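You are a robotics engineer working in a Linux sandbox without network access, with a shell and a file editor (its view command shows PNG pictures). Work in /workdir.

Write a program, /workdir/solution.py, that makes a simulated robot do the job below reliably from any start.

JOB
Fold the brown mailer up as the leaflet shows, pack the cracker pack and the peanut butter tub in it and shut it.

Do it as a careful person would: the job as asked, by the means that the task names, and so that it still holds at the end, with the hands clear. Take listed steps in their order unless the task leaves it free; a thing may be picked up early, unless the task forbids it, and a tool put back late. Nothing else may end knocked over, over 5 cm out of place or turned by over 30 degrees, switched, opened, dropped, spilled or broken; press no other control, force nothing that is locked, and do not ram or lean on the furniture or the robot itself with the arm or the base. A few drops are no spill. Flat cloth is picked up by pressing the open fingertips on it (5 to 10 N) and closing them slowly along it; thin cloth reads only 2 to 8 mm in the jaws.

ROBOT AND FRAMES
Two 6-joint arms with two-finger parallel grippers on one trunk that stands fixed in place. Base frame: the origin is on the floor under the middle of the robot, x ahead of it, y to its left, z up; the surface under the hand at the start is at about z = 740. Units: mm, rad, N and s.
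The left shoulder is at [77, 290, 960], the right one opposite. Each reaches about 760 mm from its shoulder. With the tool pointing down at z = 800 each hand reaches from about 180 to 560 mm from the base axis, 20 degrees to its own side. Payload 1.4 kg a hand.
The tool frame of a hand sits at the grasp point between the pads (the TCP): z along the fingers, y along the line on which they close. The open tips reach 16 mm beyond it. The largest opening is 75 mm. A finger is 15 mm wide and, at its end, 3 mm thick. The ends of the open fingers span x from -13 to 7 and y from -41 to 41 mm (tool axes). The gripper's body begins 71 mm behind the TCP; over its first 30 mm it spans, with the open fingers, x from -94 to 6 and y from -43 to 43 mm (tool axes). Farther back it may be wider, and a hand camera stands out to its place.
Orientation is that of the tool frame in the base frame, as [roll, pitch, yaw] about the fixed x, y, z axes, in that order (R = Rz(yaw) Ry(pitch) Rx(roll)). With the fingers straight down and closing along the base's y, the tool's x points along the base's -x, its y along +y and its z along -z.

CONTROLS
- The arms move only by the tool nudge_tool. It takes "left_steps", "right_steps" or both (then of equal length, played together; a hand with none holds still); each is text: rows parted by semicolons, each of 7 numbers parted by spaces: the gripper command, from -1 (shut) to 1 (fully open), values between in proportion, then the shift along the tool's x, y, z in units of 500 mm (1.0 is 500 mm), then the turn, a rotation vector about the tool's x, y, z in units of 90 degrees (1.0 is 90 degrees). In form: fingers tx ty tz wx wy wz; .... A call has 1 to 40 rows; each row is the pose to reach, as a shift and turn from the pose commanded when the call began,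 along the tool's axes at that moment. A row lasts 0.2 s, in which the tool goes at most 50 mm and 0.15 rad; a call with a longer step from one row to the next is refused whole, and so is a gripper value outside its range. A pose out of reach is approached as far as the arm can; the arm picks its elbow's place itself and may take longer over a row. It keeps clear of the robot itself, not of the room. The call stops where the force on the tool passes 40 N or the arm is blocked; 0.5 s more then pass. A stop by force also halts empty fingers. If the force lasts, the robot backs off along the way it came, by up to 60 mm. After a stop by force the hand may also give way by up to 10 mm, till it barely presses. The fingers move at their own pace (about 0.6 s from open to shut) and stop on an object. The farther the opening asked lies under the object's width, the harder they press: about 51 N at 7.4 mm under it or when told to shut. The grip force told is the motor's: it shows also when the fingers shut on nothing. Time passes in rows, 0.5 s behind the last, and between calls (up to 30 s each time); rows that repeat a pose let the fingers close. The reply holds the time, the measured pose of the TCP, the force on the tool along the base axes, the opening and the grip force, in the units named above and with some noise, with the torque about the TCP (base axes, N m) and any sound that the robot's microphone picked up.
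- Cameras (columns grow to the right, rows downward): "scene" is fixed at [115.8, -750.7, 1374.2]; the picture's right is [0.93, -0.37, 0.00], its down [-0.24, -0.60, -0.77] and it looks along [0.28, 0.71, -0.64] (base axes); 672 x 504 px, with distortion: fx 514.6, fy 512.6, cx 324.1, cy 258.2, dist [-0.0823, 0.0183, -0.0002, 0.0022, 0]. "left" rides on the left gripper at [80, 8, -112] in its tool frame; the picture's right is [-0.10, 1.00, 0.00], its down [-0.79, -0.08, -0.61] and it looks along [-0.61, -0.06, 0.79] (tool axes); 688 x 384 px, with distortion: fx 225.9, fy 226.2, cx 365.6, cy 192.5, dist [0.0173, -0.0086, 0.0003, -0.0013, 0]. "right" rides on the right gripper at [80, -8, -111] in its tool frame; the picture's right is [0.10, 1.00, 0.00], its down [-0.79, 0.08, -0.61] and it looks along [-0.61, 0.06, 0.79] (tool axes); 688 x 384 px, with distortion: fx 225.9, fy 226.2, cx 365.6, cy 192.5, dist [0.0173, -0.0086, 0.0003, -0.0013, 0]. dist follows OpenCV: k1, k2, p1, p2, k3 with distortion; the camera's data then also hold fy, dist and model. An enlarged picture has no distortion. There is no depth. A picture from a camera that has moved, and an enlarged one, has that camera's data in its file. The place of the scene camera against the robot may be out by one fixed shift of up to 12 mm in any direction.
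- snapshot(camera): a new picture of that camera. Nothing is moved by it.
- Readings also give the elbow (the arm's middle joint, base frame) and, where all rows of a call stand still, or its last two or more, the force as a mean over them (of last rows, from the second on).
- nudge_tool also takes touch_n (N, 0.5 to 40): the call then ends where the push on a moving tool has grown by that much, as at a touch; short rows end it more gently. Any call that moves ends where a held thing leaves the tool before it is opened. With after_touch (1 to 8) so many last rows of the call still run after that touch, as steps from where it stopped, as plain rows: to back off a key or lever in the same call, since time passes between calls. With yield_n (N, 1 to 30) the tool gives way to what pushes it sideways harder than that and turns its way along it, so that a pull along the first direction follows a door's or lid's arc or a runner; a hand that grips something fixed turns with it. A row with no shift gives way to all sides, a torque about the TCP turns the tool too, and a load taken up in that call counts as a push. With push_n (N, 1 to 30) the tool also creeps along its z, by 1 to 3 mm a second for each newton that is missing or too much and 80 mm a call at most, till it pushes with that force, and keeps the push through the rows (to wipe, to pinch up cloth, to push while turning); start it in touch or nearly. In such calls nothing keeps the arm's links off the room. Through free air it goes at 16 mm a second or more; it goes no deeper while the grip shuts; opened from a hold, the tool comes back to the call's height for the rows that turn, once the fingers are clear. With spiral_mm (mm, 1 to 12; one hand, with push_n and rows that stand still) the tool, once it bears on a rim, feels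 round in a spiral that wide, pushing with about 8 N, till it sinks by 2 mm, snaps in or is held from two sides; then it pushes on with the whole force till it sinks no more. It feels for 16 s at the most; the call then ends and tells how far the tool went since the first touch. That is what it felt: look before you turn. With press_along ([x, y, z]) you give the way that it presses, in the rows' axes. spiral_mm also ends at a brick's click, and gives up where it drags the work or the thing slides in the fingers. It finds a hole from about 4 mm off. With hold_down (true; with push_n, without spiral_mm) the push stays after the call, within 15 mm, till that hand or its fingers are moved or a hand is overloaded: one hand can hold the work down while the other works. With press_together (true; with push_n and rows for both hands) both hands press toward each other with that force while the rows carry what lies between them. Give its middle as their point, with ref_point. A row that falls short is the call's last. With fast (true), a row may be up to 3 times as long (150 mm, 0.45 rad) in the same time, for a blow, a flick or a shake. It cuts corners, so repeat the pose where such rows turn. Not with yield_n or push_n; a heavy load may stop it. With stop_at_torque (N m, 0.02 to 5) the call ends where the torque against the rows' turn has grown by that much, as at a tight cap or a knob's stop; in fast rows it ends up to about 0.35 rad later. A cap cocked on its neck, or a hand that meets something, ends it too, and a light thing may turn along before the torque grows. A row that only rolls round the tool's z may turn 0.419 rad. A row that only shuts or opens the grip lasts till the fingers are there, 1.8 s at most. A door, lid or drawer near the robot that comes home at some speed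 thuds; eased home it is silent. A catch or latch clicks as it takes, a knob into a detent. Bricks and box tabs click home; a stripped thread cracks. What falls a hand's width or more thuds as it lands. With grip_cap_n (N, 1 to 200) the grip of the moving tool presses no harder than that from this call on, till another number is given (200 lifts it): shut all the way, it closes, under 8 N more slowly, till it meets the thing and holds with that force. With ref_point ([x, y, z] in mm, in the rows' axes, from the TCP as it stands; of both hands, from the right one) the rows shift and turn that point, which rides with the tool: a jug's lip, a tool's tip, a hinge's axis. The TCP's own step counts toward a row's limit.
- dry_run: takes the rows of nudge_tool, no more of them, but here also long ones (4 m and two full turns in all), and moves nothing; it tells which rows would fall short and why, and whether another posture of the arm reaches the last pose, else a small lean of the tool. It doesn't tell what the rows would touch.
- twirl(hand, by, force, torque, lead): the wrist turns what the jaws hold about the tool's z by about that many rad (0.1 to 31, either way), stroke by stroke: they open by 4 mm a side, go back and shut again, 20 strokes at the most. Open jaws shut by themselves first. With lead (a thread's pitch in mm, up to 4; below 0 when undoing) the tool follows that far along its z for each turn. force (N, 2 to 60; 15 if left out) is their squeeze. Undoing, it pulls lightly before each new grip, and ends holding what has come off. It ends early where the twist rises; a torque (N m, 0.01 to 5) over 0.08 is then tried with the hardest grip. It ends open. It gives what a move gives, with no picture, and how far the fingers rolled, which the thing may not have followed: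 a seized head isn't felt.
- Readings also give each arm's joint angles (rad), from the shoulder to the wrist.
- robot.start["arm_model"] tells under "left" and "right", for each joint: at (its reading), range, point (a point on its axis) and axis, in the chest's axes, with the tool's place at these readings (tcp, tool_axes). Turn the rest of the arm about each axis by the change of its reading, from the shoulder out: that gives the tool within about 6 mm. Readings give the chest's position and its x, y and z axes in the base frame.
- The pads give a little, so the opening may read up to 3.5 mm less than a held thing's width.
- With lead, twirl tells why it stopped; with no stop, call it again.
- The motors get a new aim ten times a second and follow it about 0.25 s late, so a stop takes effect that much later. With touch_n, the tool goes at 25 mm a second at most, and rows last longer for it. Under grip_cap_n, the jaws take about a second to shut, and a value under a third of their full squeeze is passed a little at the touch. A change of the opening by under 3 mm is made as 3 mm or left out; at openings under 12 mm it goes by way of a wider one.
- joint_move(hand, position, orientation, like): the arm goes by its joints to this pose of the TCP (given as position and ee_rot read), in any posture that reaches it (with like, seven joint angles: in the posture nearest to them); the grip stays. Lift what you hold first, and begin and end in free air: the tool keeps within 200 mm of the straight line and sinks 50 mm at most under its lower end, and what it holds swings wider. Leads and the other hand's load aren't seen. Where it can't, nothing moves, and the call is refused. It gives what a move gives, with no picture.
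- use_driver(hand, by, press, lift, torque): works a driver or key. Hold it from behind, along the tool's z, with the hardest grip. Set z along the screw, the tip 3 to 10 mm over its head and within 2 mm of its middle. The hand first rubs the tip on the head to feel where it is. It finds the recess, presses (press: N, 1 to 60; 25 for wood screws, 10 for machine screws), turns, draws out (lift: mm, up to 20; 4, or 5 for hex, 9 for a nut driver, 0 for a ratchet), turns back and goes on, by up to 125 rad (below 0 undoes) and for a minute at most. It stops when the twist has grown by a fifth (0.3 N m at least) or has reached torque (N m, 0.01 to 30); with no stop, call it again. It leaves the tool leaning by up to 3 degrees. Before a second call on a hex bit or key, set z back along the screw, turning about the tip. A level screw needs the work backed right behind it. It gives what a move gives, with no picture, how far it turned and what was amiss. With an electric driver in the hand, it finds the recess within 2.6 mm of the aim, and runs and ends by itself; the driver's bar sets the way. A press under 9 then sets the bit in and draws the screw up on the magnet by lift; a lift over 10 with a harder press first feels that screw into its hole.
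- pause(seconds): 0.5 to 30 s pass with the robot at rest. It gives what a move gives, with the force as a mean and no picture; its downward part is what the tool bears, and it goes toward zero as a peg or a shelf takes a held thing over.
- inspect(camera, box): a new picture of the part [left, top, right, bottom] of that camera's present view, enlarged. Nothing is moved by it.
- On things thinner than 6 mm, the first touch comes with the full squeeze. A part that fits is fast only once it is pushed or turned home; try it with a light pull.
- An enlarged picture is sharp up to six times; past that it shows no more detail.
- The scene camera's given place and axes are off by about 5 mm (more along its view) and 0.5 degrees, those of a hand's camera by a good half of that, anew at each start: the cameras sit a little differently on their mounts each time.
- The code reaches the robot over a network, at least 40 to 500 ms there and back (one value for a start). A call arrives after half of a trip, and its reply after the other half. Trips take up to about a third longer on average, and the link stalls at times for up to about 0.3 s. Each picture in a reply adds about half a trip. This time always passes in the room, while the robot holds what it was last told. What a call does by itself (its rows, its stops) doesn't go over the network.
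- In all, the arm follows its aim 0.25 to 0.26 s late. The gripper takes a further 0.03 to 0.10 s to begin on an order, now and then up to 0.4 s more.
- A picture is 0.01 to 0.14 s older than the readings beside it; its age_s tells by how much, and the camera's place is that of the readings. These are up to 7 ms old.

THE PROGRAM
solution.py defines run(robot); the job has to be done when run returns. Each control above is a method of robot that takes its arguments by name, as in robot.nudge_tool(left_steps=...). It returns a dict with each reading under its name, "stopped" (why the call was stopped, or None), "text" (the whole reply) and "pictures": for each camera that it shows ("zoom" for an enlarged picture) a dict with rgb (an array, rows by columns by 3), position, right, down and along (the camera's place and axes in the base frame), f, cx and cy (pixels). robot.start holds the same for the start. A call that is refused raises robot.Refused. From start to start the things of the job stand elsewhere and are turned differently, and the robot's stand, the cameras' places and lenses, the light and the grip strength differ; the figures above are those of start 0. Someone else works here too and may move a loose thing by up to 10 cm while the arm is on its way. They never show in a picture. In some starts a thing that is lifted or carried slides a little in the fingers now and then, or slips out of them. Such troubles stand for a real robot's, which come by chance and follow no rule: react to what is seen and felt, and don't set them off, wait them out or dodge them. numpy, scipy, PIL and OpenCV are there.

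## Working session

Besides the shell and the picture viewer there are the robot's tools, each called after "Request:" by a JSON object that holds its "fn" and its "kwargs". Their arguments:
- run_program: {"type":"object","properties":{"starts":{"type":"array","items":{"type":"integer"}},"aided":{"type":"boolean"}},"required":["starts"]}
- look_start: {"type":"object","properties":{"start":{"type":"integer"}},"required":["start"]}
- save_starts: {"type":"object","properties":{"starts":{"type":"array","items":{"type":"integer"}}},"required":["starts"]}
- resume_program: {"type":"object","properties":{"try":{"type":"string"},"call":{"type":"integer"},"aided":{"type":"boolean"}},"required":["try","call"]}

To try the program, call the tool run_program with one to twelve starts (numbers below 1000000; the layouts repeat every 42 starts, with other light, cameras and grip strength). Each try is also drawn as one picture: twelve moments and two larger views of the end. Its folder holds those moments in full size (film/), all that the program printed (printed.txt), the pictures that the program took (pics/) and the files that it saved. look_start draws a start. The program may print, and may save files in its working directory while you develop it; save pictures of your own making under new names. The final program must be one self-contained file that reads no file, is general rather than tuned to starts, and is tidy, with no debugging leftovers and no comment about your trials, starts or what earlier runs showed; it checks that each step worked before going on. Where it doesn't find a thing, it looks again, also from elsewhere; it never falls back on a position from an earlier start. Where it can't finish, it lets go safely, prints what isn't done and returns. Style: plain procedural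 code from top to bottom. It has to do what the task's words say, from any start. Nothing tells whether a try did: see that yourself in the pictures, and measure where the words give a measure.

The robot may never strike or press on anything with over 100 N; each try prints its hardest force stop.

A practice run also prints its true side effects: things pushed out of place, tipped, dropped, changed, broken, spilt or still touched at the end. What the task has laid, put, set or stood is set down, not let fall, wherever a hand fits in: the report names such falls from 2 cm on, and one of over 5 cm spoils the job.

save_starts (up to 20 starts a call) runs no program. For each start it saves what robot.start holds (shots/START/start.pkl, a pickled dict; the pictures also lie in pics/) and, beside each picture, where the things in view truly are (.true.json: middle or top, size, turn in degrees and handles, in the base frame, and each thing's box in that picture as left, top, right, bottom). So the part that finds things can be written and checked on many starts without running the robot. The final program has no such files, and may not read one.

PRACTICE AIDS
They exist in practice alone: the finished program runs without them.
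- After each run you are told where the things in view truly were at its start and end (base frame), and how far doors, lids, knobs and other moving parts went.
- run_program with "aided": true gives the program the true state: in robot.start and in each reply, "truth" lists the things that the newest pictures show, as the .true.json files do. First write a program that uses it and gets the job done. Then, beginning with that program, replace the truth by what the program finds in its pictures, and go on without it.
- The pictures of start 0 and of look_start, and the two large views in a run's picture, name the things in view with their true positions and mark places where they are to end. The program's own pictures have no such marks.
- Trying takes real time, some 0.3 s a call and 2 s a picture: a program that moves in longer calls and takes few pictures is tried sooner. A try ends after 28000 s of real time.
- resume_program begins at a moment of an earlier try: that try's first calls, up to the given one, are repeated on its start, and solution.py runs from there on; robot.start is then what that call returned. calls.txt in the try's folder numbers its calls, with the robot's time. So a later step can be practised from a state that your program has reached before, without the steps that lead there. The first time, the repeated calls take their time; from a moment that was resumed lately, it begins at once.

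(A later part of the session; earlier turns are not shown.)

```bash
cd /workdir; cat dev/build.sh; cat dev/hooks.py
```

```text
#!/bin/bash
# dev/build.sh [until] [extra python]
cd /workdir; cat src/*.py dev/hooks.py > solution.py
[ -n "$1" ] && echo "RUN['until'] = '$1'" >> solution.py
[ -n "$2" ] && echo "$2" >> solution.py
python3 -c "exec(compile(open('solution.py').read(),'solution.py','exec'),{})" && python3 -m pyflakes solution.py 2>/dev/null | head

# ================================================================ development only
import pickle, os, time, sys, glob, builtins
np.set_printoptions(precision=1, suppress=True, linewidth=220)
DEV = {'calls': 0, 'truth': {}, 'fresh': {}, 'step': 0, 'minmargin': 9, 'shown': {}}
RUN = {'skip': 0, 'depth': 0, 'until': None, 'results': []}
SHORT = {'front wall': 'front', 'back wall': 'back', 'lid': 'lid', 'tuck flap': 'flap'}
for _h in HANDS:
    SHORT.update({_h + ' front ear': _h + ' front ear', _h + ' back ear': _h + ' back ear', _h + ' outer wall': _h + ' outer',
                  _h + ' wall top': _h + ' top', _h + ' inner wall': _h + ' inner', _h + ' lid wing': _h + ' wing'})
ABBR = {n: (n[0].upper() if n != 'flap' else 'T') if ' ' not in n else ''.join(w[0] for w in n.split()) for n in NAMES[1:]}

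def log(*a):
    with open('log.txt', 'a') as f: builtins.print(*a, file=f)

def print(*a):
    log('>>', *a); builtins.print(*a)

def note_truth(r):
    t = r.get('truth')
    if isinstance(t, dict): t = t['things']
    DEV['fresh'] = {}
    for x in t or []:
        n = x['name'].replace('brown mailer ', '')
        DEV['truth'][SHORT.get(n, n)] = DEV['fresh'][SHORT.get(n, n)] = x

def caller():
    f = sys._getframe(2); names = []
    while f:
        if f.f_code.co_name not in ('call', 'play', 'move', 'wrapped', 'run', '<module>', '<dictcomp>', '<listcomp>') and 'solution' in f.f_code.co_filename: names.append(f.f_code.co_name)
        f = f.f_back
    return '<'.join(names[:2])

class Proxy:
    def __init__(self, robot):
        self.robot = robot; self.start = robot.start; self.Refused = robot.Refused; note_truth(robot.start)
    def __getattr__(self, name):
        def call(**kw):
            try: r = getattr(self.robot, name)(**kw)
            except self.Refused as e:
                DEV['calls'] += 1; log('  REFUSED', DEV['calls'], name, caller(), str(e)[:150]); raise
            DEV['calls'] += 1; DEV['time'] = r.get('time', DEV.get('time'))
            note_truth(r); trace(r)
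            open('texts.txt', 'a').write('#%d %s %s\n%s\n' % (DEV['calls'], name, caller(), r['text'][:1800]))
            if r.get('stopped'): log('  STOP', DEV['calls'], caller(), r['stopped'][8:80])
            for l in r['text'].split('\n'):
                if 'out of reach' in l or 'would meet' in l: log('  REACH', DEV['calls'], caller(), l[:170])
                if l.startswith('heard'): log('  SOUND', DEV['calls'], l[:150])
            return r
        return call

def true_folds():
    return {n: DEV['truth'][n]['now'] for n in NAMES[1:] if n in DEV['truth']}

def true_place():
    m = DEV['truth'].get('brown mailer')
    return np.array([m['centre'][0], m['centre'][1], (m['yaw'] + 270) % 360 - 180]) if m else np.full(3, np.nan)

def true_good(name):
    m = DEV['truth'].get(name)
    return np.array([*m['centre'], m['yaw']]) if m else np.full(4, np.nan)

def angles(everything=False):
    now = true_folds(); new = {n: a for n, a in now.items() if abs(a - DEV['shown'].get(n, 0)) >= 1.5 or everything and abs(a) > 1.5}
    DEV['shown'].update(new)
    return ' '.join('%s=%.0f' % (ABBR[n], a) for n, a in new.items())

def show(tag='', *hands, everything=False):
    m = DEV['truth'].get('brown mailer', {})
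    log(tag, 'c%d' % DEV['calls'], 'box', np.round(true_place()).astype(int) if m else '', ('tilt %s' % m['tilt']) if m.get('tilt') else '', angles(everything), *[(h[0] + str(tip_place(h)) + ' %.1f/%.0fN' % (state['reply'][h + '_opening'], state['reply'][h + '_grip_force'])) for h in hands])

def kept():
    keep = {k: v for k, v in state.items() if k != 'robot'}
    keep['reply'] = {k: v for k, v in keep['reply'].items() if k != 'pictures'}
    return keep

def overlay(view, T, folds):
    im = view['rgb'].copy(); hid = view['hidden'] > .5; im[hid] = im[hid] * .7 + np.array([0, 0, 60])
    e = edges_in_view(view, T, folds)
    if len(e[0]):
        for p, q in zip(place_edges(view, e, T, folds)[2], edge_support(view, T, folds)[0]):
            cv2.circle(im, (int(p[0] * 16), int(p[1] * 16)), 12, (0, 255, 0) if q > .4 else (255, 0, 255), -1, cv2.LINE_AA, 4)
    return im

_open_view, _look, _fit_views, _reading_for, _move, _begin, _spot_good = open_view, look, fit_views, reading_for, move, begin, spot_good
def open_view(picture, camera):
    view = _open_view(picture, camera); view['call'] = DEV['calls']
    RUN.setdefault('views', []).append(view); RUN['views'] = RUN['views'][-2:]
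    pickle.dump((kept(), camera, DEV['truth'], list(DEV['fresh']), picture), open('view_%03d.pkl' % DEV['calls'], 'wb'))
    return view

def fit_views(views, ranges):
    s = _fit_views(views, ranges); RUN['supports'].append(round(float(s), 2)); return s

def look(ranges=None, cameras=HANDS):
    RUN['supports'] = []; t0 = time.process_time(); ok = _look(ranges, cameras); tf = true_folds(); views = RUN['views'][-len(cameras):]
    pickle.dump(([v['call'] for v in views], ranges, caller()), open('look_%03d.pkl' % DEV['calls'], 'wb'))
    for v in views: cv2.imwrite('fit_%03d.jpg' % v['call'], overlay(v, mailer_in(v), state['folds'])[:, :, ::-1])
    log('    look c%d %s' % (DEV['calls'], ''.join(c[0] for c in cameras)), 'ok' if ok else 'BAD', RUN['supports'], '%.0fs' % (time.process_time() - t0), 'err', mailer_place() - true_place(),
        ' '.join('%s=%.0f(%.0f)%s' % (ABBR[n], a, tf.get(n, np.nan), '!!' if abs(a - tf.get(n, a)) > 5 else '') for n, a in state['folds'].items() if n in (ranges or {}) or abs(a - tf.get(n, a)) > 3.5))
    return ok

def spot_good(view, name, near, radius, base):
    p = _spot_good(view, name, near, radius, base); t = true_good(name)
    pickle.dump((view['call'], name, near, radius, base), open('good_%03d.pkl' % DEV['calls'], 'wb'))
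    log('    good c%d %s' % (DEV['calls'], name[:6]), caller(), 'NONE' if p is None else np.r_[p[:2] - t[:2], (p[2] - t[3] + 90) % 180 - 90 if name == PACK else 0], 'true', t)
    return p

def reading_for(hand, T):
    m = joint_margin(hand, T)
    if m < DEV['minmargin']: DEV['minmargin'], DEV['worst'] = m, (hand, joints_for(hand, T))
    return _reading_for(hand, T)

def move(*a, **k):
    DEV['minmargin'] = 9
    r = _move(*a, **k)
    if DEV['minmargin'] < .02: log('  LIMIT', DEV['calls'], DEV['worst'][0], np.round(DEV['worst'][1], 2).tolist(), sys._getframe(1).f_code.co_name, sys._getframe(1).f_lineno)
    if RUN.get('verbose'): show('      mv %s:%d' % (sys._getframe(1).f_code.co_name, sys._getframe(1).f_lineno), *a[0])
    return r

def trace(r):
    if 'left_position' in r: DEV['last'] = {k: v for k, v in r.items() if k.startswith(('left_', 'right_'))}
    if 'last' not in DEV: return
    r = DEV['last']
    T = {h: true_tool(h, pose(r[h + '_position'], Rotation.from_euler('xyz', r[h + '_ee_rot']).as_matrix())) for h in HANDS}
    with open('trace.pkl', 'ab') as f:
        pickle.dump((DEV['calls'], DEV['truth'], list(DEV['fresh']), T, {h: r[h + '_opening'] for h in HANDS}, state['x'][66:].copy()), f)

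def push(h):
    """Force at the tip (mailer axes u, w, z) reckoned from the joints' lag."""
    q = joints_for(h, reading(h)); T, p, ax = arm_chain(h, q)
    J = np.cross(ax, (carry(T, TIP) - p) / 1000); tau = JOINT_STIFFNESS * (joints_for(h, state['command'][h]) - q)
    W = 1 / np.array([.2, .45, .25, .03, .05, .04])
    return mailer_pose()[:3, :3].T @ np.linalg.lstsq(J * W[:, None], tau * W, rcond=None)[0] * (1, SIDE[h], 1)

def tab(h):
    f = true_folds(); a, b, c = np.radians(np.cumsum([f[h + ' outer'], f[h + ' top'], f[h + ' inner']]))
    return 'A%.1f B%.1f C%.1f tab w %.2f z %.2f' % (f[h + ' outer'], f[h + ' top'], f[h + ' inner'], 108.3 + 69 * np.cos(a) + 6.8 * np.cos(b) + 69.9 * np.cos(c), 1.5 + 69 * np.sin(a) + 6.8 * np.sin(b) + 69.9 * np.sin(c) - 1.5 * abs(np.cos(c)))

def begin(robot):
    """On a resumed try: takes the state of the newest mark of this start that has the same time."""
    if robot.start.get('time', 0) < 0.5: return _begin(Proxy(robot))
    start = os.getcwd().split('_start')[-1]
    for f in sorted(glob.glob('/workdir/runs/*_start%s/mark_*.pkl' % start), reverse=True):
        keep, dev, results = pickle.load(open(f, 'rb'))
        r = keep['reply']
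        if abs(dev['time'] - robot.start['time']) < 1.5 and ('left_position' not in robot.start or all(np.linalg.norm(np.subtract(r[h + '_position'], robot.start[h + '_position'])) < 2 for h in HANDS)):
            DEV.update(dev); state.update(keep); state.setdefault("latched", set()); state['robot'] = Proxy(robot); RUN.update(skip=dev['step'], results=results); DEV['step'] = 0
            return log('RESUMED', f)
    raise SystemExit('no mark at %s' % robot.start['time'])

def wrap(name, top):
    inner = globals()[name]
    def wrapped(*a, **k):
        main = RUN['depth'] == 0 and sys._getframe(1).f_code.co_name in ('run', '<dictcomp>')
        if main:
            DEV['step'] += 1
            if DEV['step'] <= RUN['skip']: return RUN['results'][DEV['step'] - 1]
        RUN['depth'] += 1
        try: r = inner(*a, **k)
        finally: RUN['depth'] -= 1
        tag = name + ' ' + ' '.join(x if isinstance(x, str) else ''.join(y[0] for y in x) for x in a if isinstance(x, str) or isinstance(x, (list, tuple)) and x and isinstance(x[0], str))
        if main:
            RUN['results'] = RUN['results'][:DEV['step'] - 1] + [r]
            pickle.dump((kept(), DEV, RUN['results']), open('mark_%03d.pkl' % DEV['calls'], 'wb'))
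            show('== %s t=%.0f' % (tag, DEV['time']), everything=True)
            if RUN['until'] and tag.startswith(RUN['until']): raise Failure('stopped after ' + tag)
        elif top: show('  ' + tag + (' -> %s' % r if isinstance(r, (bool, np.bool_)) else ''))
        return r
    globals()[name] = wrapped

QUIET = ('measure', 'measure_lid', 'look', 'survey', 'shut_on_card')
for _n in re.findall(r'^def (\w+)\(', open(__file__ if '__file__' in globals() else '/workdir/solution.py').read().split('# =====')[0], re.M):
    if _n.startswith(('find_', 'survey', 'clear_', 'square_', 'fold_', 'make_room', 'hold_', 'roll_', 'change_', 'leave_', 'measure', 'pack_', 'bend_', 'shut_', 'prise', 'push_over', 'slide_',
                      'take_back', 'turn_back', 'lift_back', 'raise_', 'break_', 'seat_', 'pick_up', 'put_down', 'lower_', 'squeeze_', 'press_lid', 'press_top', 'pinch', 'tuck_', 'draw_to', 'lay_in', 'set_aside')) and _n != 'prise_up':
        wrap(_n, _n not in QUIET and not _n.startswith('find_'))
```

```bash
cd /workdir && cat src/a_geom.py src/b_model.py src/d_arm.py
```

```text
import re

import cv2
import numpy as np
from scipy.optimize import least_squares
from scipy.spatial.distance import cdist
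from scipy.spatial.transform import Rotation

HANDS = ('left', 'right')
SIDE = {'left': 1.0, 'right': -1.0}
TABLE = 740.0
DOWN = np.diag([-1.0, 1.0, -1.0])
TIP = np.array([-3.0, 0.0, 16.0])
state = {}


# ---------------------------------------------------------------- poses

def pose(position=(0, 0, 0), rotation=np.eye(3)):
    T = np.eye(4)
    T[:3, :3], T[:3, 3] = rotation, position
    return T


def turn(axes, *degrees):
    """Rotation about the fixed axes named, in that order."""
    return Rotation.from_euler(axes, degrees if len(axes) > 1 else degrees[0], degrees=True).as_matrix()


def spin(vector):
    return cv2.Rodrigues(np.asarray(vector, float))[0]


def rotvec(R):
    return Rotation.from_matrix(R).as_rotvec()


def inverse(T):
    return pose(-T[:3, :3].T @ T[:3, 3], T[:3, :3].T)


def carry(T, points):
    return np.asarray(points, float) @ T[:3, :3].T + T[:3, 3]


def between(A, B, t):
    return pose(A[:3, 3] + t * (B[:3, 3] - A[:3, 3]), A[:3, :3] @ spin(t * rotvec(A[:3, :3].T @ B[:3, :3])))


def apart(A, B):
    return np.linalg.norm(A[:3, 3] - B[:3, 3]), np.linalg.norm(rotvec(A[:3, :3].T @ B[:3, :3]))


def twist(T):
    return np.r_[T[:3, 3], rotvec(T[:3, :3])]


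def untwist(x):
    return pose(x[:3], spin(x[3:6]))


# ---------------------------------------------------------------- the mailer
# Mailer frame: origin under the middle of the floor panel, u towards the lid, v to the left, z up.

CARD = 3.0


def both_halves(half):
    return half + [(u, -v) for u, v in half[::-1]]


def make_panels():
    """name: (parent, point on the crease, its axis, outline in the flat blank)."""
    notch = [(-134.5 + 10.5 * np.cos(a), 10.5 * np.sin(a)) for a in np.radians([15, 45, 70, 90])]
    corner = [(304.7 + 20 * np.sin(a), 72 + 20 * np.cos(a)) for a in np.radians([0, 30, 60, 90])]
    panels = {
        'floor': (None, (0, 0), (0, 0), both_halves([(-66.5, 108.3), (66.5, 108.3)])),
        'front': ('floor', (-66.5, 0), (0, 1), both_halves(notch + [(-134.5, 105), (-66.5, 105)])),
        'back': ('floor', (66.5, 0), (0, -1), both_halves([(66.5, 105), (135.5, 105)])),
        'lid': ('back', (135.5, 0), (0, -1), both_halves([(135.5, 97), (264, 97)])),
        'flap': ('lid', (264, 0), (0, -1), both_halves([(264, 92)] + corner))}
    ear = [(68.5, 105), (68.5, 162.5), (72.5, 166.5), (117, 166.5), (129.5, 141), (132, 105)]
    inner = [(62.5, 184.1), (60.5, 250), (48, 250), (45.5, 253), (24.5, 253), (22, 250)]
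    wing = [(136.5, 97), (138, 106), (143, 117), (152, 128), (165, 139), (178, 148), (191, 156), (235, 156), (256, 97)]
    for hand, s in SIDE.items():
        for name, parent, v, outline in (
                ('front ear', 'front', 105, [(-u, v) for u, v in ear]),
                ('back ear', 'back', 105, ear),
                ('outer', 'floor', 108.3, [(-67.3, 108.3), (-67.3, 177.3), (67.3, 177.3), (67.3, 108.3)]),
                ('top', hand + ' outer', 177.3, [(-62.5, 177.3), (-62.5, 184.1), (62.5, 184.1), (62.5, 177.3)]),
                ('inner', hand + ' top', 184.1, inner + [(-u, v) for u, v in inner[::-1]]),
                ('wing', 'lid', 97, wing)):
            panels[hand + ' ' + name] = (parent, (0, s * v), (s, 0), [(a, s * b) for a, b in outline])
    return panels


PANELS = make_panels()
NAMES = list(PANELS)
SLOTS = [[(a * 21, b * 99), (a * 49, b * 99), (a * 49, b * 103.5), (a * 21, b * 103.5)] for a in (1, -1) for b in (1, -1)]


def panel_poses(folds):
    """Where each panel is in the mailer frame, for crease angles in degrees."""
    poses = {'floor': np.eye(4)}
    for name in NAMES[1:]:
        parent, point, axis, _ = PANELS[name]
        R, p = spin(np.radians(folds.get(name, 0.0)) * np.r_[axis, 0.0]), np.r_[point, CARD / 2]
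        poses[name] = poses[parent] @ pose(p - R @ p, R)
    return poses


def make_rim(spacing=5.0):
    """Points along all panel rims: panel, place, outward normal, and the crease it lies on (0: a cut edge)."""
    rows = []
    for k, name in enumerate(NAMES):
        creases = [(j, PANELS[n]) for j, n in enumerate(NAMES) if j and name in (n, PANELS[n][0])]
        for loop, sign in [(PANELS[name][3], 1)] + [(slot, -1) for slot in SLOTS if k == 0]:
            loop = np.array(loop, float)
            sign *= np.sign(cv2.contourArea(loop.astype(np.float32), oriented=True))
            for a, b in zip(loop, np.roll(loop, -1, 0)):
                length = np.linalg.norm(b - a)
                count = int(round(length / (spacing if len(loop) > 4 or length > 30 else spacing / 2)))
                normal = sign * np.array([b[1] - a[1], a[0] - b[0]]) / length
                for p in a + np.outer((np.arange(count) + 0.5) / max(count, 1), b - a):
                    on = [j for j, (_, point, axis, _) in creases
                          if abs((p - point) @ normal) < 0.2 and abs(normal @ axis) < 0.01]
                    rows.append(np.r_[k, p, normal, on[0] if on else 0])
    rows = np.array(rows)
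    zeros = np.zeros((len(rows), 1))
    return rows[:, 0].astype(int), np.c_[rows[:, 1:3], zeros], np.c_[rows[:, 3:5], zeros], rows[:, 5].astype(int)


def make_sheet():
    """Map of the flat blank, 2 cells a millimetre, holding each panel's number plus one."""
    sheet = np.zeros((1100, 1100), np.uint8)
    for k, name in enumerate(NAMES):
        cv2.fillPoly(sheet, [np.int32((np.array(PANELS[name][3]) + (160, 275)) * 32)], k + 1, shift=4)
    return sheet


RIM_PANEL, RIM_POINT, RIM_NORMAL, RIM_CREASE = make_rim()
SHEET = make_sheet()


def hangs_on(name, crease):
    return name is not None and (name == crease or hangs_on(PANELS[name][0], crease))


def first_hit(eye, points, poses, skip=None):
    """For rays from eye through points: the share of the way at which card is met, and which panel (-1: none)."""
    nearest, panel = np.full(len(points), np.inf), np.full(len(points), -1)
    for k, name in enumerate(NAMES):
        back = inverse(poses[name])
        e, ray = carry(back, eye), (points - eye) @ back[:3, :3].T
        for level in (0.3, CARD - 0.3):
            t = (level - e[2]) / np.where(np.abs(ray[:, 2]) < 1e-6, 1e-6, ray[:, 2])
            cell = np.clip((e[:2] + t[:, None] * ray[:, :2] + (160, 275)) * 2 + 0.5, 0, 1099).astype(int)
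            hit = (SHEET[cell[:, 1], cell[:, 0]] == k + 1) & (t > 0) & (t < nearest)
            if skip is not None:
                hit &= skip != k
            nearest[hit], panel[hit] = t[hit], k
    return nearest, panel


def visible_edges(eye, folds, only):
    """The rim points of the panels named that show as edges from eye: panel, place in the blank, and direction in the blank."""
    poses = panel_poses(folds)
    stack = np.array([poses[n] for n in NAMES])
    local_eye = np.array([carry(inverse(T), eye) for T in stack])[RIM_PANEL]
    side_seen = ((local_eye - RIM_POINT) * RIM_NORMAL).sum(1) > 0
    bent = np.array([True] + [abs(folds.get(n, 0.0)) > 40 for n in NAMES[1:]])[RIM_CREASE]
    wanted = bent & np.isin(NAMES, only)[RIM_PANEL]
    chosen, points = [], []
    for level, face_seen in ((CARD, local_eye[:, 2] > CARD), (0.0, local_eye[:, 2] < 0)):
        index = np.nonzero((face_seen | side_seen) & wanted & ((RIM_CREASE == 0) | (level == 0)))[0]
        chosen.append(index)
        points.append(RIM_POINT[index] + (0, 0, level))
    chosen, points = np.concatenate(chosen), np.vstack(points)
    panel = RIM_PANEL[chosen]
    placed = np.einsum('nij,nj->ni', stack[panel, :3, :3], points) + stack[panel, :3, 3]
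    share = first_hit(eye, placed, poses, skip=panel)[0]
    free = (1 - share) * np.linalg.norm(placed - eye, axis=1) < 1.0
    return panel[free], points[free], np.cross((0, 0, 1), RIM_NORMAL[chosen[free]])


# ---------------------------------------------------------------- the hand

def hand_parts(opening):
    """Corners of the convex pieces of a hand, in its tool frame."""
    def block(x, y, z):
        return [(a, b, c) for a in x for b in y for c in z]

    parts = [block((-94, 7), (-46, 46), (-72, -101)), block((-80, -8), (-35, 35), (-101, -260)),
             block((-10, 105), (-25, 25), (-135, -100))]
    for s in (1, -1):
        def layer(x, thickness, z):
            return block(x, (s * opening / 2, s * (opening / 2 + thickness)), (z,))
        neck, root = layer((-22, 6), 7, -17), layer((-62, 7), 21, -52)
        parts += [layer((-8, 3), 3, 16) + neck, neck + root, root + layer((-94, 7), 23, -64) + layer((-94, 7), 23, -73)]
    return [np.array(part, float) for part in parts]


# ---------------------------------------------------------------- the arms
# state['x'] holds all that is estimated from pictures, state['P'] its covariance: for each arm its joint offsets,
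# sag, joint gains, base and camera mount errors; the scene camera's error; the mailer's x, y and turn.

JOINT_RANGE = np.array([[-2.58, 2.58], [-1.535, 2.059], [0.035, 3.054], [-1.535, 1.535], [0.035, 3.106], [-2.059, 2.059]])
JOINT_STIFFNESS = np.array([80, 80, 80, 10, 10, 10.0])
LINK_WEIGHT = np.array([14.4, 9.6, 4.6, 3.9, 7.8])
STRAIGHT_ELBOW = 0.45
WRIST_TO_TCP = np.array([44.0, 0.0, 166.3])
BLOCK = {'left': slice(0, 30), 'right': slice(30, 60), 'scene': slice(60, 66), 'mailer': slice(66, 69)}
MM_DEG = np.array([1, 1, 1, np.pi / 180, np.pi / 180, np.pi / 180])
ARM_MEAN = np.r_[np.zeros(6), 0, 0.05, 0.12, 0.4, 0.4, 0.4, np.zeros(18)]
ARM_SPREAD = np.r_[1, 1.5, 1.5, 3, 2.5, 3.5, 0.01, 0.08, 0.1, 0.4, 0.6, 0.6, 0.5, 0.4, 0.6, 0.6, 0.4, 0.2,
                   4, 4, 3, 0.4, 0.7, 0.1, 2, 2, 2, 0.3, 0.3, 0.3]


class Failure(Exception):
    pass


def arm_chain(hand, q):
    """The tool's pose at joint angles q, with a point on each joint's axis and that axis."""
    s = SIDE[hand]
    R, p, points, axes = np.eye(3), np.array([60, 300 * s, 960.0]), [], []
    for link, axis, angle in (((0, 0, 0), (0, 0, -s), q[0]), ((20, 0, 0), (0, 1, 0), q[1]),
                              ((0, 0, 264), (0, 1, 0), q[2]), ((-60, 0, 245), (0, 1, 0), q[3] - np.pi / 2),
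                              ((74, 0, 0), (0, 0, s), q[4] - np.pi / 2), ((0, 0, 0), (-s, 0, 0), q[5])):
        p = p + R @ link
        points.append(p)
        axes.append(R @ axis)
        R = R @ spin(np.multiply(axis, angle))
    R = R @ [[0, 0, 1], [0, 1, 0], [-1, 0, 0]]
    return pose(p + R @ WRIST_TO_TCP, R), np.array(points), np.array(axes)


def joints_for(hand, T):
    """Joint angles that give the tool pose T, or come as near as the arm's length allows."""
    s = SIDE[hand]
    wrist = T[:3, 3] - T[:3, :3] @ WRIST_TO_TCP - (60, 300 * s, 960)
    heading = np.arctan2(wrist[1], wrist[0])
    R = spin([0, 0, -heading]) @ T[:3, :3]
    pitch, swing = np.arctan2(-R[2, 2], R[0, 2]), np.arcsin(np.clip(R[1, 2], -1, 1))
    across = (spin([0, pitch, 0]) @ spin([0, 0, swing])).T @ R[:, 1]
    out, up = np.hypot(*wrist[:2]) - 20 - 74 * np.cos(pitch), wrist[2] + 74 * np.sin(pitch)
    upper, fore = 264.0, np.hypot(245, 60)
    elbow = np.arccos(np.clip((out ** 2 + up ** 2 - upper ** 2 - fore ** 2) / (2 * upper * fore), -1, 0.99))
    shoulder = np.arctan2(out, up) - np.arctan2(fore * np.sin(elbow), upper + fore * np.cos(elbow))
    elbow += np.arctan2(60, 245)
    return np.array([-s * heading, shoulder, elbow, pitch - shoulder - elbow + np.pi / 2, np.pi / 2 + s * swing,
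                     -s * np.arctan2(across[2], across[1])])


def joint_margin(hand, T):
    q = joints_for(hand, T)
    return min((q - JOINT_RANGE[:, 0]).min(), (JOINT_RANGE[:, 1] - q).min(), q[2] - STRAIGHT_ELBOW)


def joint_errors(hand, q, errors):
    T, p, axes = arm_chain(hand, q)
    centres = np.array([(p[1] + p[2]) / 2, (p[2] + p[3]) / 2, (p[3] + p[4]) / 2, p[4], carry(T, (-30, 0, -100))])
    lever = (centres[None] - p[:, None]) / 1000
    load = np.triu(lever[..., 0] * axes[:, 1:2] - lever[..., 1] * axes[:, :1], -1) @ LINK_WEIGHT
    return np.radians(errors[0] + errors[1] * load + errors[2] * (q - (0.5, 0.5, 1.5, 0.8, 1.5, 0.5)))


def base_error(hand, errors):
    base = pose((60, 300 * SIDE[hand], 960))
    return base @ untwist(errors[3] * MM_DEG) @ inverse(base)


def true_tool(hand, reading, x=None):
    """Where the tool truly is when the robot reads this pose."""
    errors, q = (state['x'] if x is None else x)[BLOCK[hand]].reshape(5, 6), joints_for(hand, reading)
    return base_error(hand, errors) @ arm_chain(hand, q + joint_errors(hand, q, errors))[0]


def reading_for(hand, T):
    """The pose to command so that the tool truly gets to T."""
    errors = state['x'][BLOCK[hand]].reshape(5, 6)
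    goal = joints_for(hand, inverse(base_error(hand, errors)) @ T)
    q = goal - joint_errors(hand, goal - joint_errors(hand, goal, errors), errors)
    return arm_chain(hand, np.clip(q, JOINT_RANGE[:, 0] + 0.015, JOINT_RANGE[:, 1] - 0.015))[0]


def pressing(hand, T, force, point=TIP):
    """The pose to aim at so that the soft arm, held at T, pushes with this force (base axes) at a point of the tool."""
    q = joints_for(hand, T)
    _, points, axes = arm_chain(hand, q)
    torques = np.cross(axes, (carry(T, point) - points) / 1000) @ force
    return arm_chain(hand, q + torques / JOINT_STIFFNESS)[0]


def reading(hand):
    reply = state['reply']
    return pose(reply[hand + '_position'], Rotation.from_euler('xyz', reply[hand + '_ee_rot']).as_matrix())


def tool(hand):
    return true_tool(hand, reading(hand))


def aimed(hand):
    return true_tool(hand, state['command'][hand])


def begin(robot):
    state.update(robot=robot, reply=robot.start, opening={hand: 75.0 for hand in HANDS}, folds={}, latched=set(), unsure=set(), clicks=0,
                 x=np.r_[ARM_MEAN, ARM_MEAN, np.zeros(6), 360, 0, 0], random=np.random.default_rng(0),
                 P=np.diag(np.r_[ARM_SPREAD, ARM_SPREAD, 8, 8, 8, 0.5, 0.5, 0.5, 70, 90, 30] ** 2))
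    state['command'] = {hand: reading(hand) for hand in HANDS}
    state['mount'] = {hand: inverse(reading(hand)) @ given_pose(robot.start['pictures'][hand]) for hand in HANDS}


# ---------------------------------------------------------------- moving

def on_the_way(hand, A, B, share):
    """A pose on the straight line from A to B; wide turns are made as the joints would make them."""
    T = between(A, B, share)
    if apart(A, B)[1] > 0.5 and share < 1:
        T[:3, :3] = arm_chain(hand, (1 - share) * joints_for(hand, A) + share * joints_for(hand, B))[0][:3, :3]
    return T


def plan_rows(paths, step):
    """One command and opening a row, taking the hands together through their lists of true poses and openings."""
    rows = {hand: [(state['command'][hand], state['opening'][hand])] for hand in paths}
    at = {hand: (aimed(hand), state['opening'][hand]) for hand in paths}
    for k in range(max(len(path) for path in paths.values())):
        to = {hand: path[min(k, len(path) - 1)] for hand, path in paths.items()}
        gaps = np.array([apart(at[hand][0], to[hand][0]) for hand in paths])
        count = max(1, int(np.ceil((gaps / (step, min(0.13, step / 100))).max() - 0.01)))
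        for share in np.arange(1, count + 1) / count:
            goals = {hand: reading_for(hand, on_the_way(hand, at[hand][0], to[hand][0], share)) for hand in paths}
            parts = int(max(np.divide(apart(rows[hand][-1][0], T), (48, 0.145)).max() for hand, T in goals.items())) + 1
            for hand, T in goals.items():
                opening = at[hand][1] + share * (to[hand][1] - at[hand][1])
                rows[hand] += [(between(rows[hand][-1][0], T, (i + 1) / parts), opening) for i in range(parts)]
        at = to
    return {hand: line[1:] for hand, line in rows.items()}


def with_openings(hand, path):
    """A pose, or a list of poses and (pose, opening) pairs, as a list of pairs."""
    opening, pairs = state['opening'][hand], []
    for item in path if isinstance(path, list) else [path]:
        T, opening = item if isinstance(item, tuple) else (item, opening)
        pairs.append((T, opening))
    return pairs


def play(rows, options):
    """Sends up to 40 rows for each hand. Gives the number of rows that were played before any stop."""
    steps = {}
    for hand, line in rows.items():
        back = inverse(state['command'][hand])
        numbers = [np.r_[opening / 37.5 - 1, twist(back @ T) / np.repeat([500, np.pi / 2], 3)] for T, opening in line]
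        steps[hand + '_steps'] = '; '.join(' '.join('%.5f' % n for n in row) for row in numbers)
    reply = state['reply'] = state['robot'].nudge_tool(**steps, **options)
    last = re.search(r'(?:stopped in|as far as the arm can:) row (\d+)', (reply['stopped'] or '') + reply['text'])
    done = int(last[1]) if last else len(line)
    state['clicks'] += reply['text'].count('click')
    for hand, line in rows.items():
        state['command'][hand], state['opening'][hand] = line[done - 1]
    for hand in HANDS:
        if reply['stopped'] or hand + ' hand out of reach' in reply['text']:
            state['command'][hand] = reading(hand)
            state['unsure'].add(hand)
    return done


def move(paths, step=40.0, **options):
    """Plays a path for each hand named, in steps of so many millimetres. Gives False if a hand was blocked."""
    rows = plan_rows({hand: with_openings(hand, path) for hand, path in paths.items()}, step)
    waiting = {hand: (state['command'][hand], state['opening'][hand]) for hand in HANDS if hand not in paths}
    while len(next(iter(rows.values()))):
        done = play({hand: line[:40] for hand, line in rows.items()}, options)
        rows = {hand: line[done:] for hand, line in rows.items()}
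        stopped = state['reply']['stopped']
        blocked = bool(stopped) and 'held thing' not in stopped or 'would meet' in state['reply']['text']
        if stopped or 'out of reach' in state['reply']['text']:
            goals = {**(waiting if stopped else {}), **{hand: line[0] for hand, line in rows.items() if line and not blocked}}
            if goals:
                play(plan_rows({hand: [(true_tool(hand, T), opening)] for hand, (T, opening) in goals.items()}, 10), {})
        if blocked:
            return False
    return True


def resync(hands):
    """After a stop the robot's command is only known roughly; in free air a move by the joints sets it anew."""
    for hand in hands:
        T = state['command'][hand]
        if hand in state['unsure'] or apart(T, reading(hand))[0] > 10:
            try:
                state['reply'] = state['robot'].joint_move(
                    hand=hand, position=T[:3, 3].tolist(), like=list(state['reply'][hand + '_joint angles']),
                    orientation=Rotation.from_matrix(T[:3, :3]).as_euler('xyz').tolist())
                state['unsure'].discard(hand)
            except state['robot'].Refused:
                pass


def pause(seconds):
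    state['reply'] = state['robot'].pause(seconds=seconds)


def set_grip(hand, opening, newtons=200):
    """Opens or shuts a hand where it stands, and gives the opening that it then reads."""
    move({hand: [(aimed(hand), opening)] * 5}, grip_cap_n=newtons)
    return state['reply'][hand + '_opening']


def settle(goals, tolerance=1.5, tries=3):
    """Works off the joints' friction: corrects the aim till the fingertips stand at their goals."""
    for _ in range(tries):
        misses = {hand: carry(goal, TIP) - carry(tool(hand), TIP) for hand, goal in goals.items()}
        off = {hand: miss for hand, miss in misses.items() if np.linalg.norm(miss) > tolerance}
        if not off:
            return
        move({hand: pose(0.8 * np.clip(miss, -8, 8)) @ aimed(hand) for hand, miss in off.items()})
```

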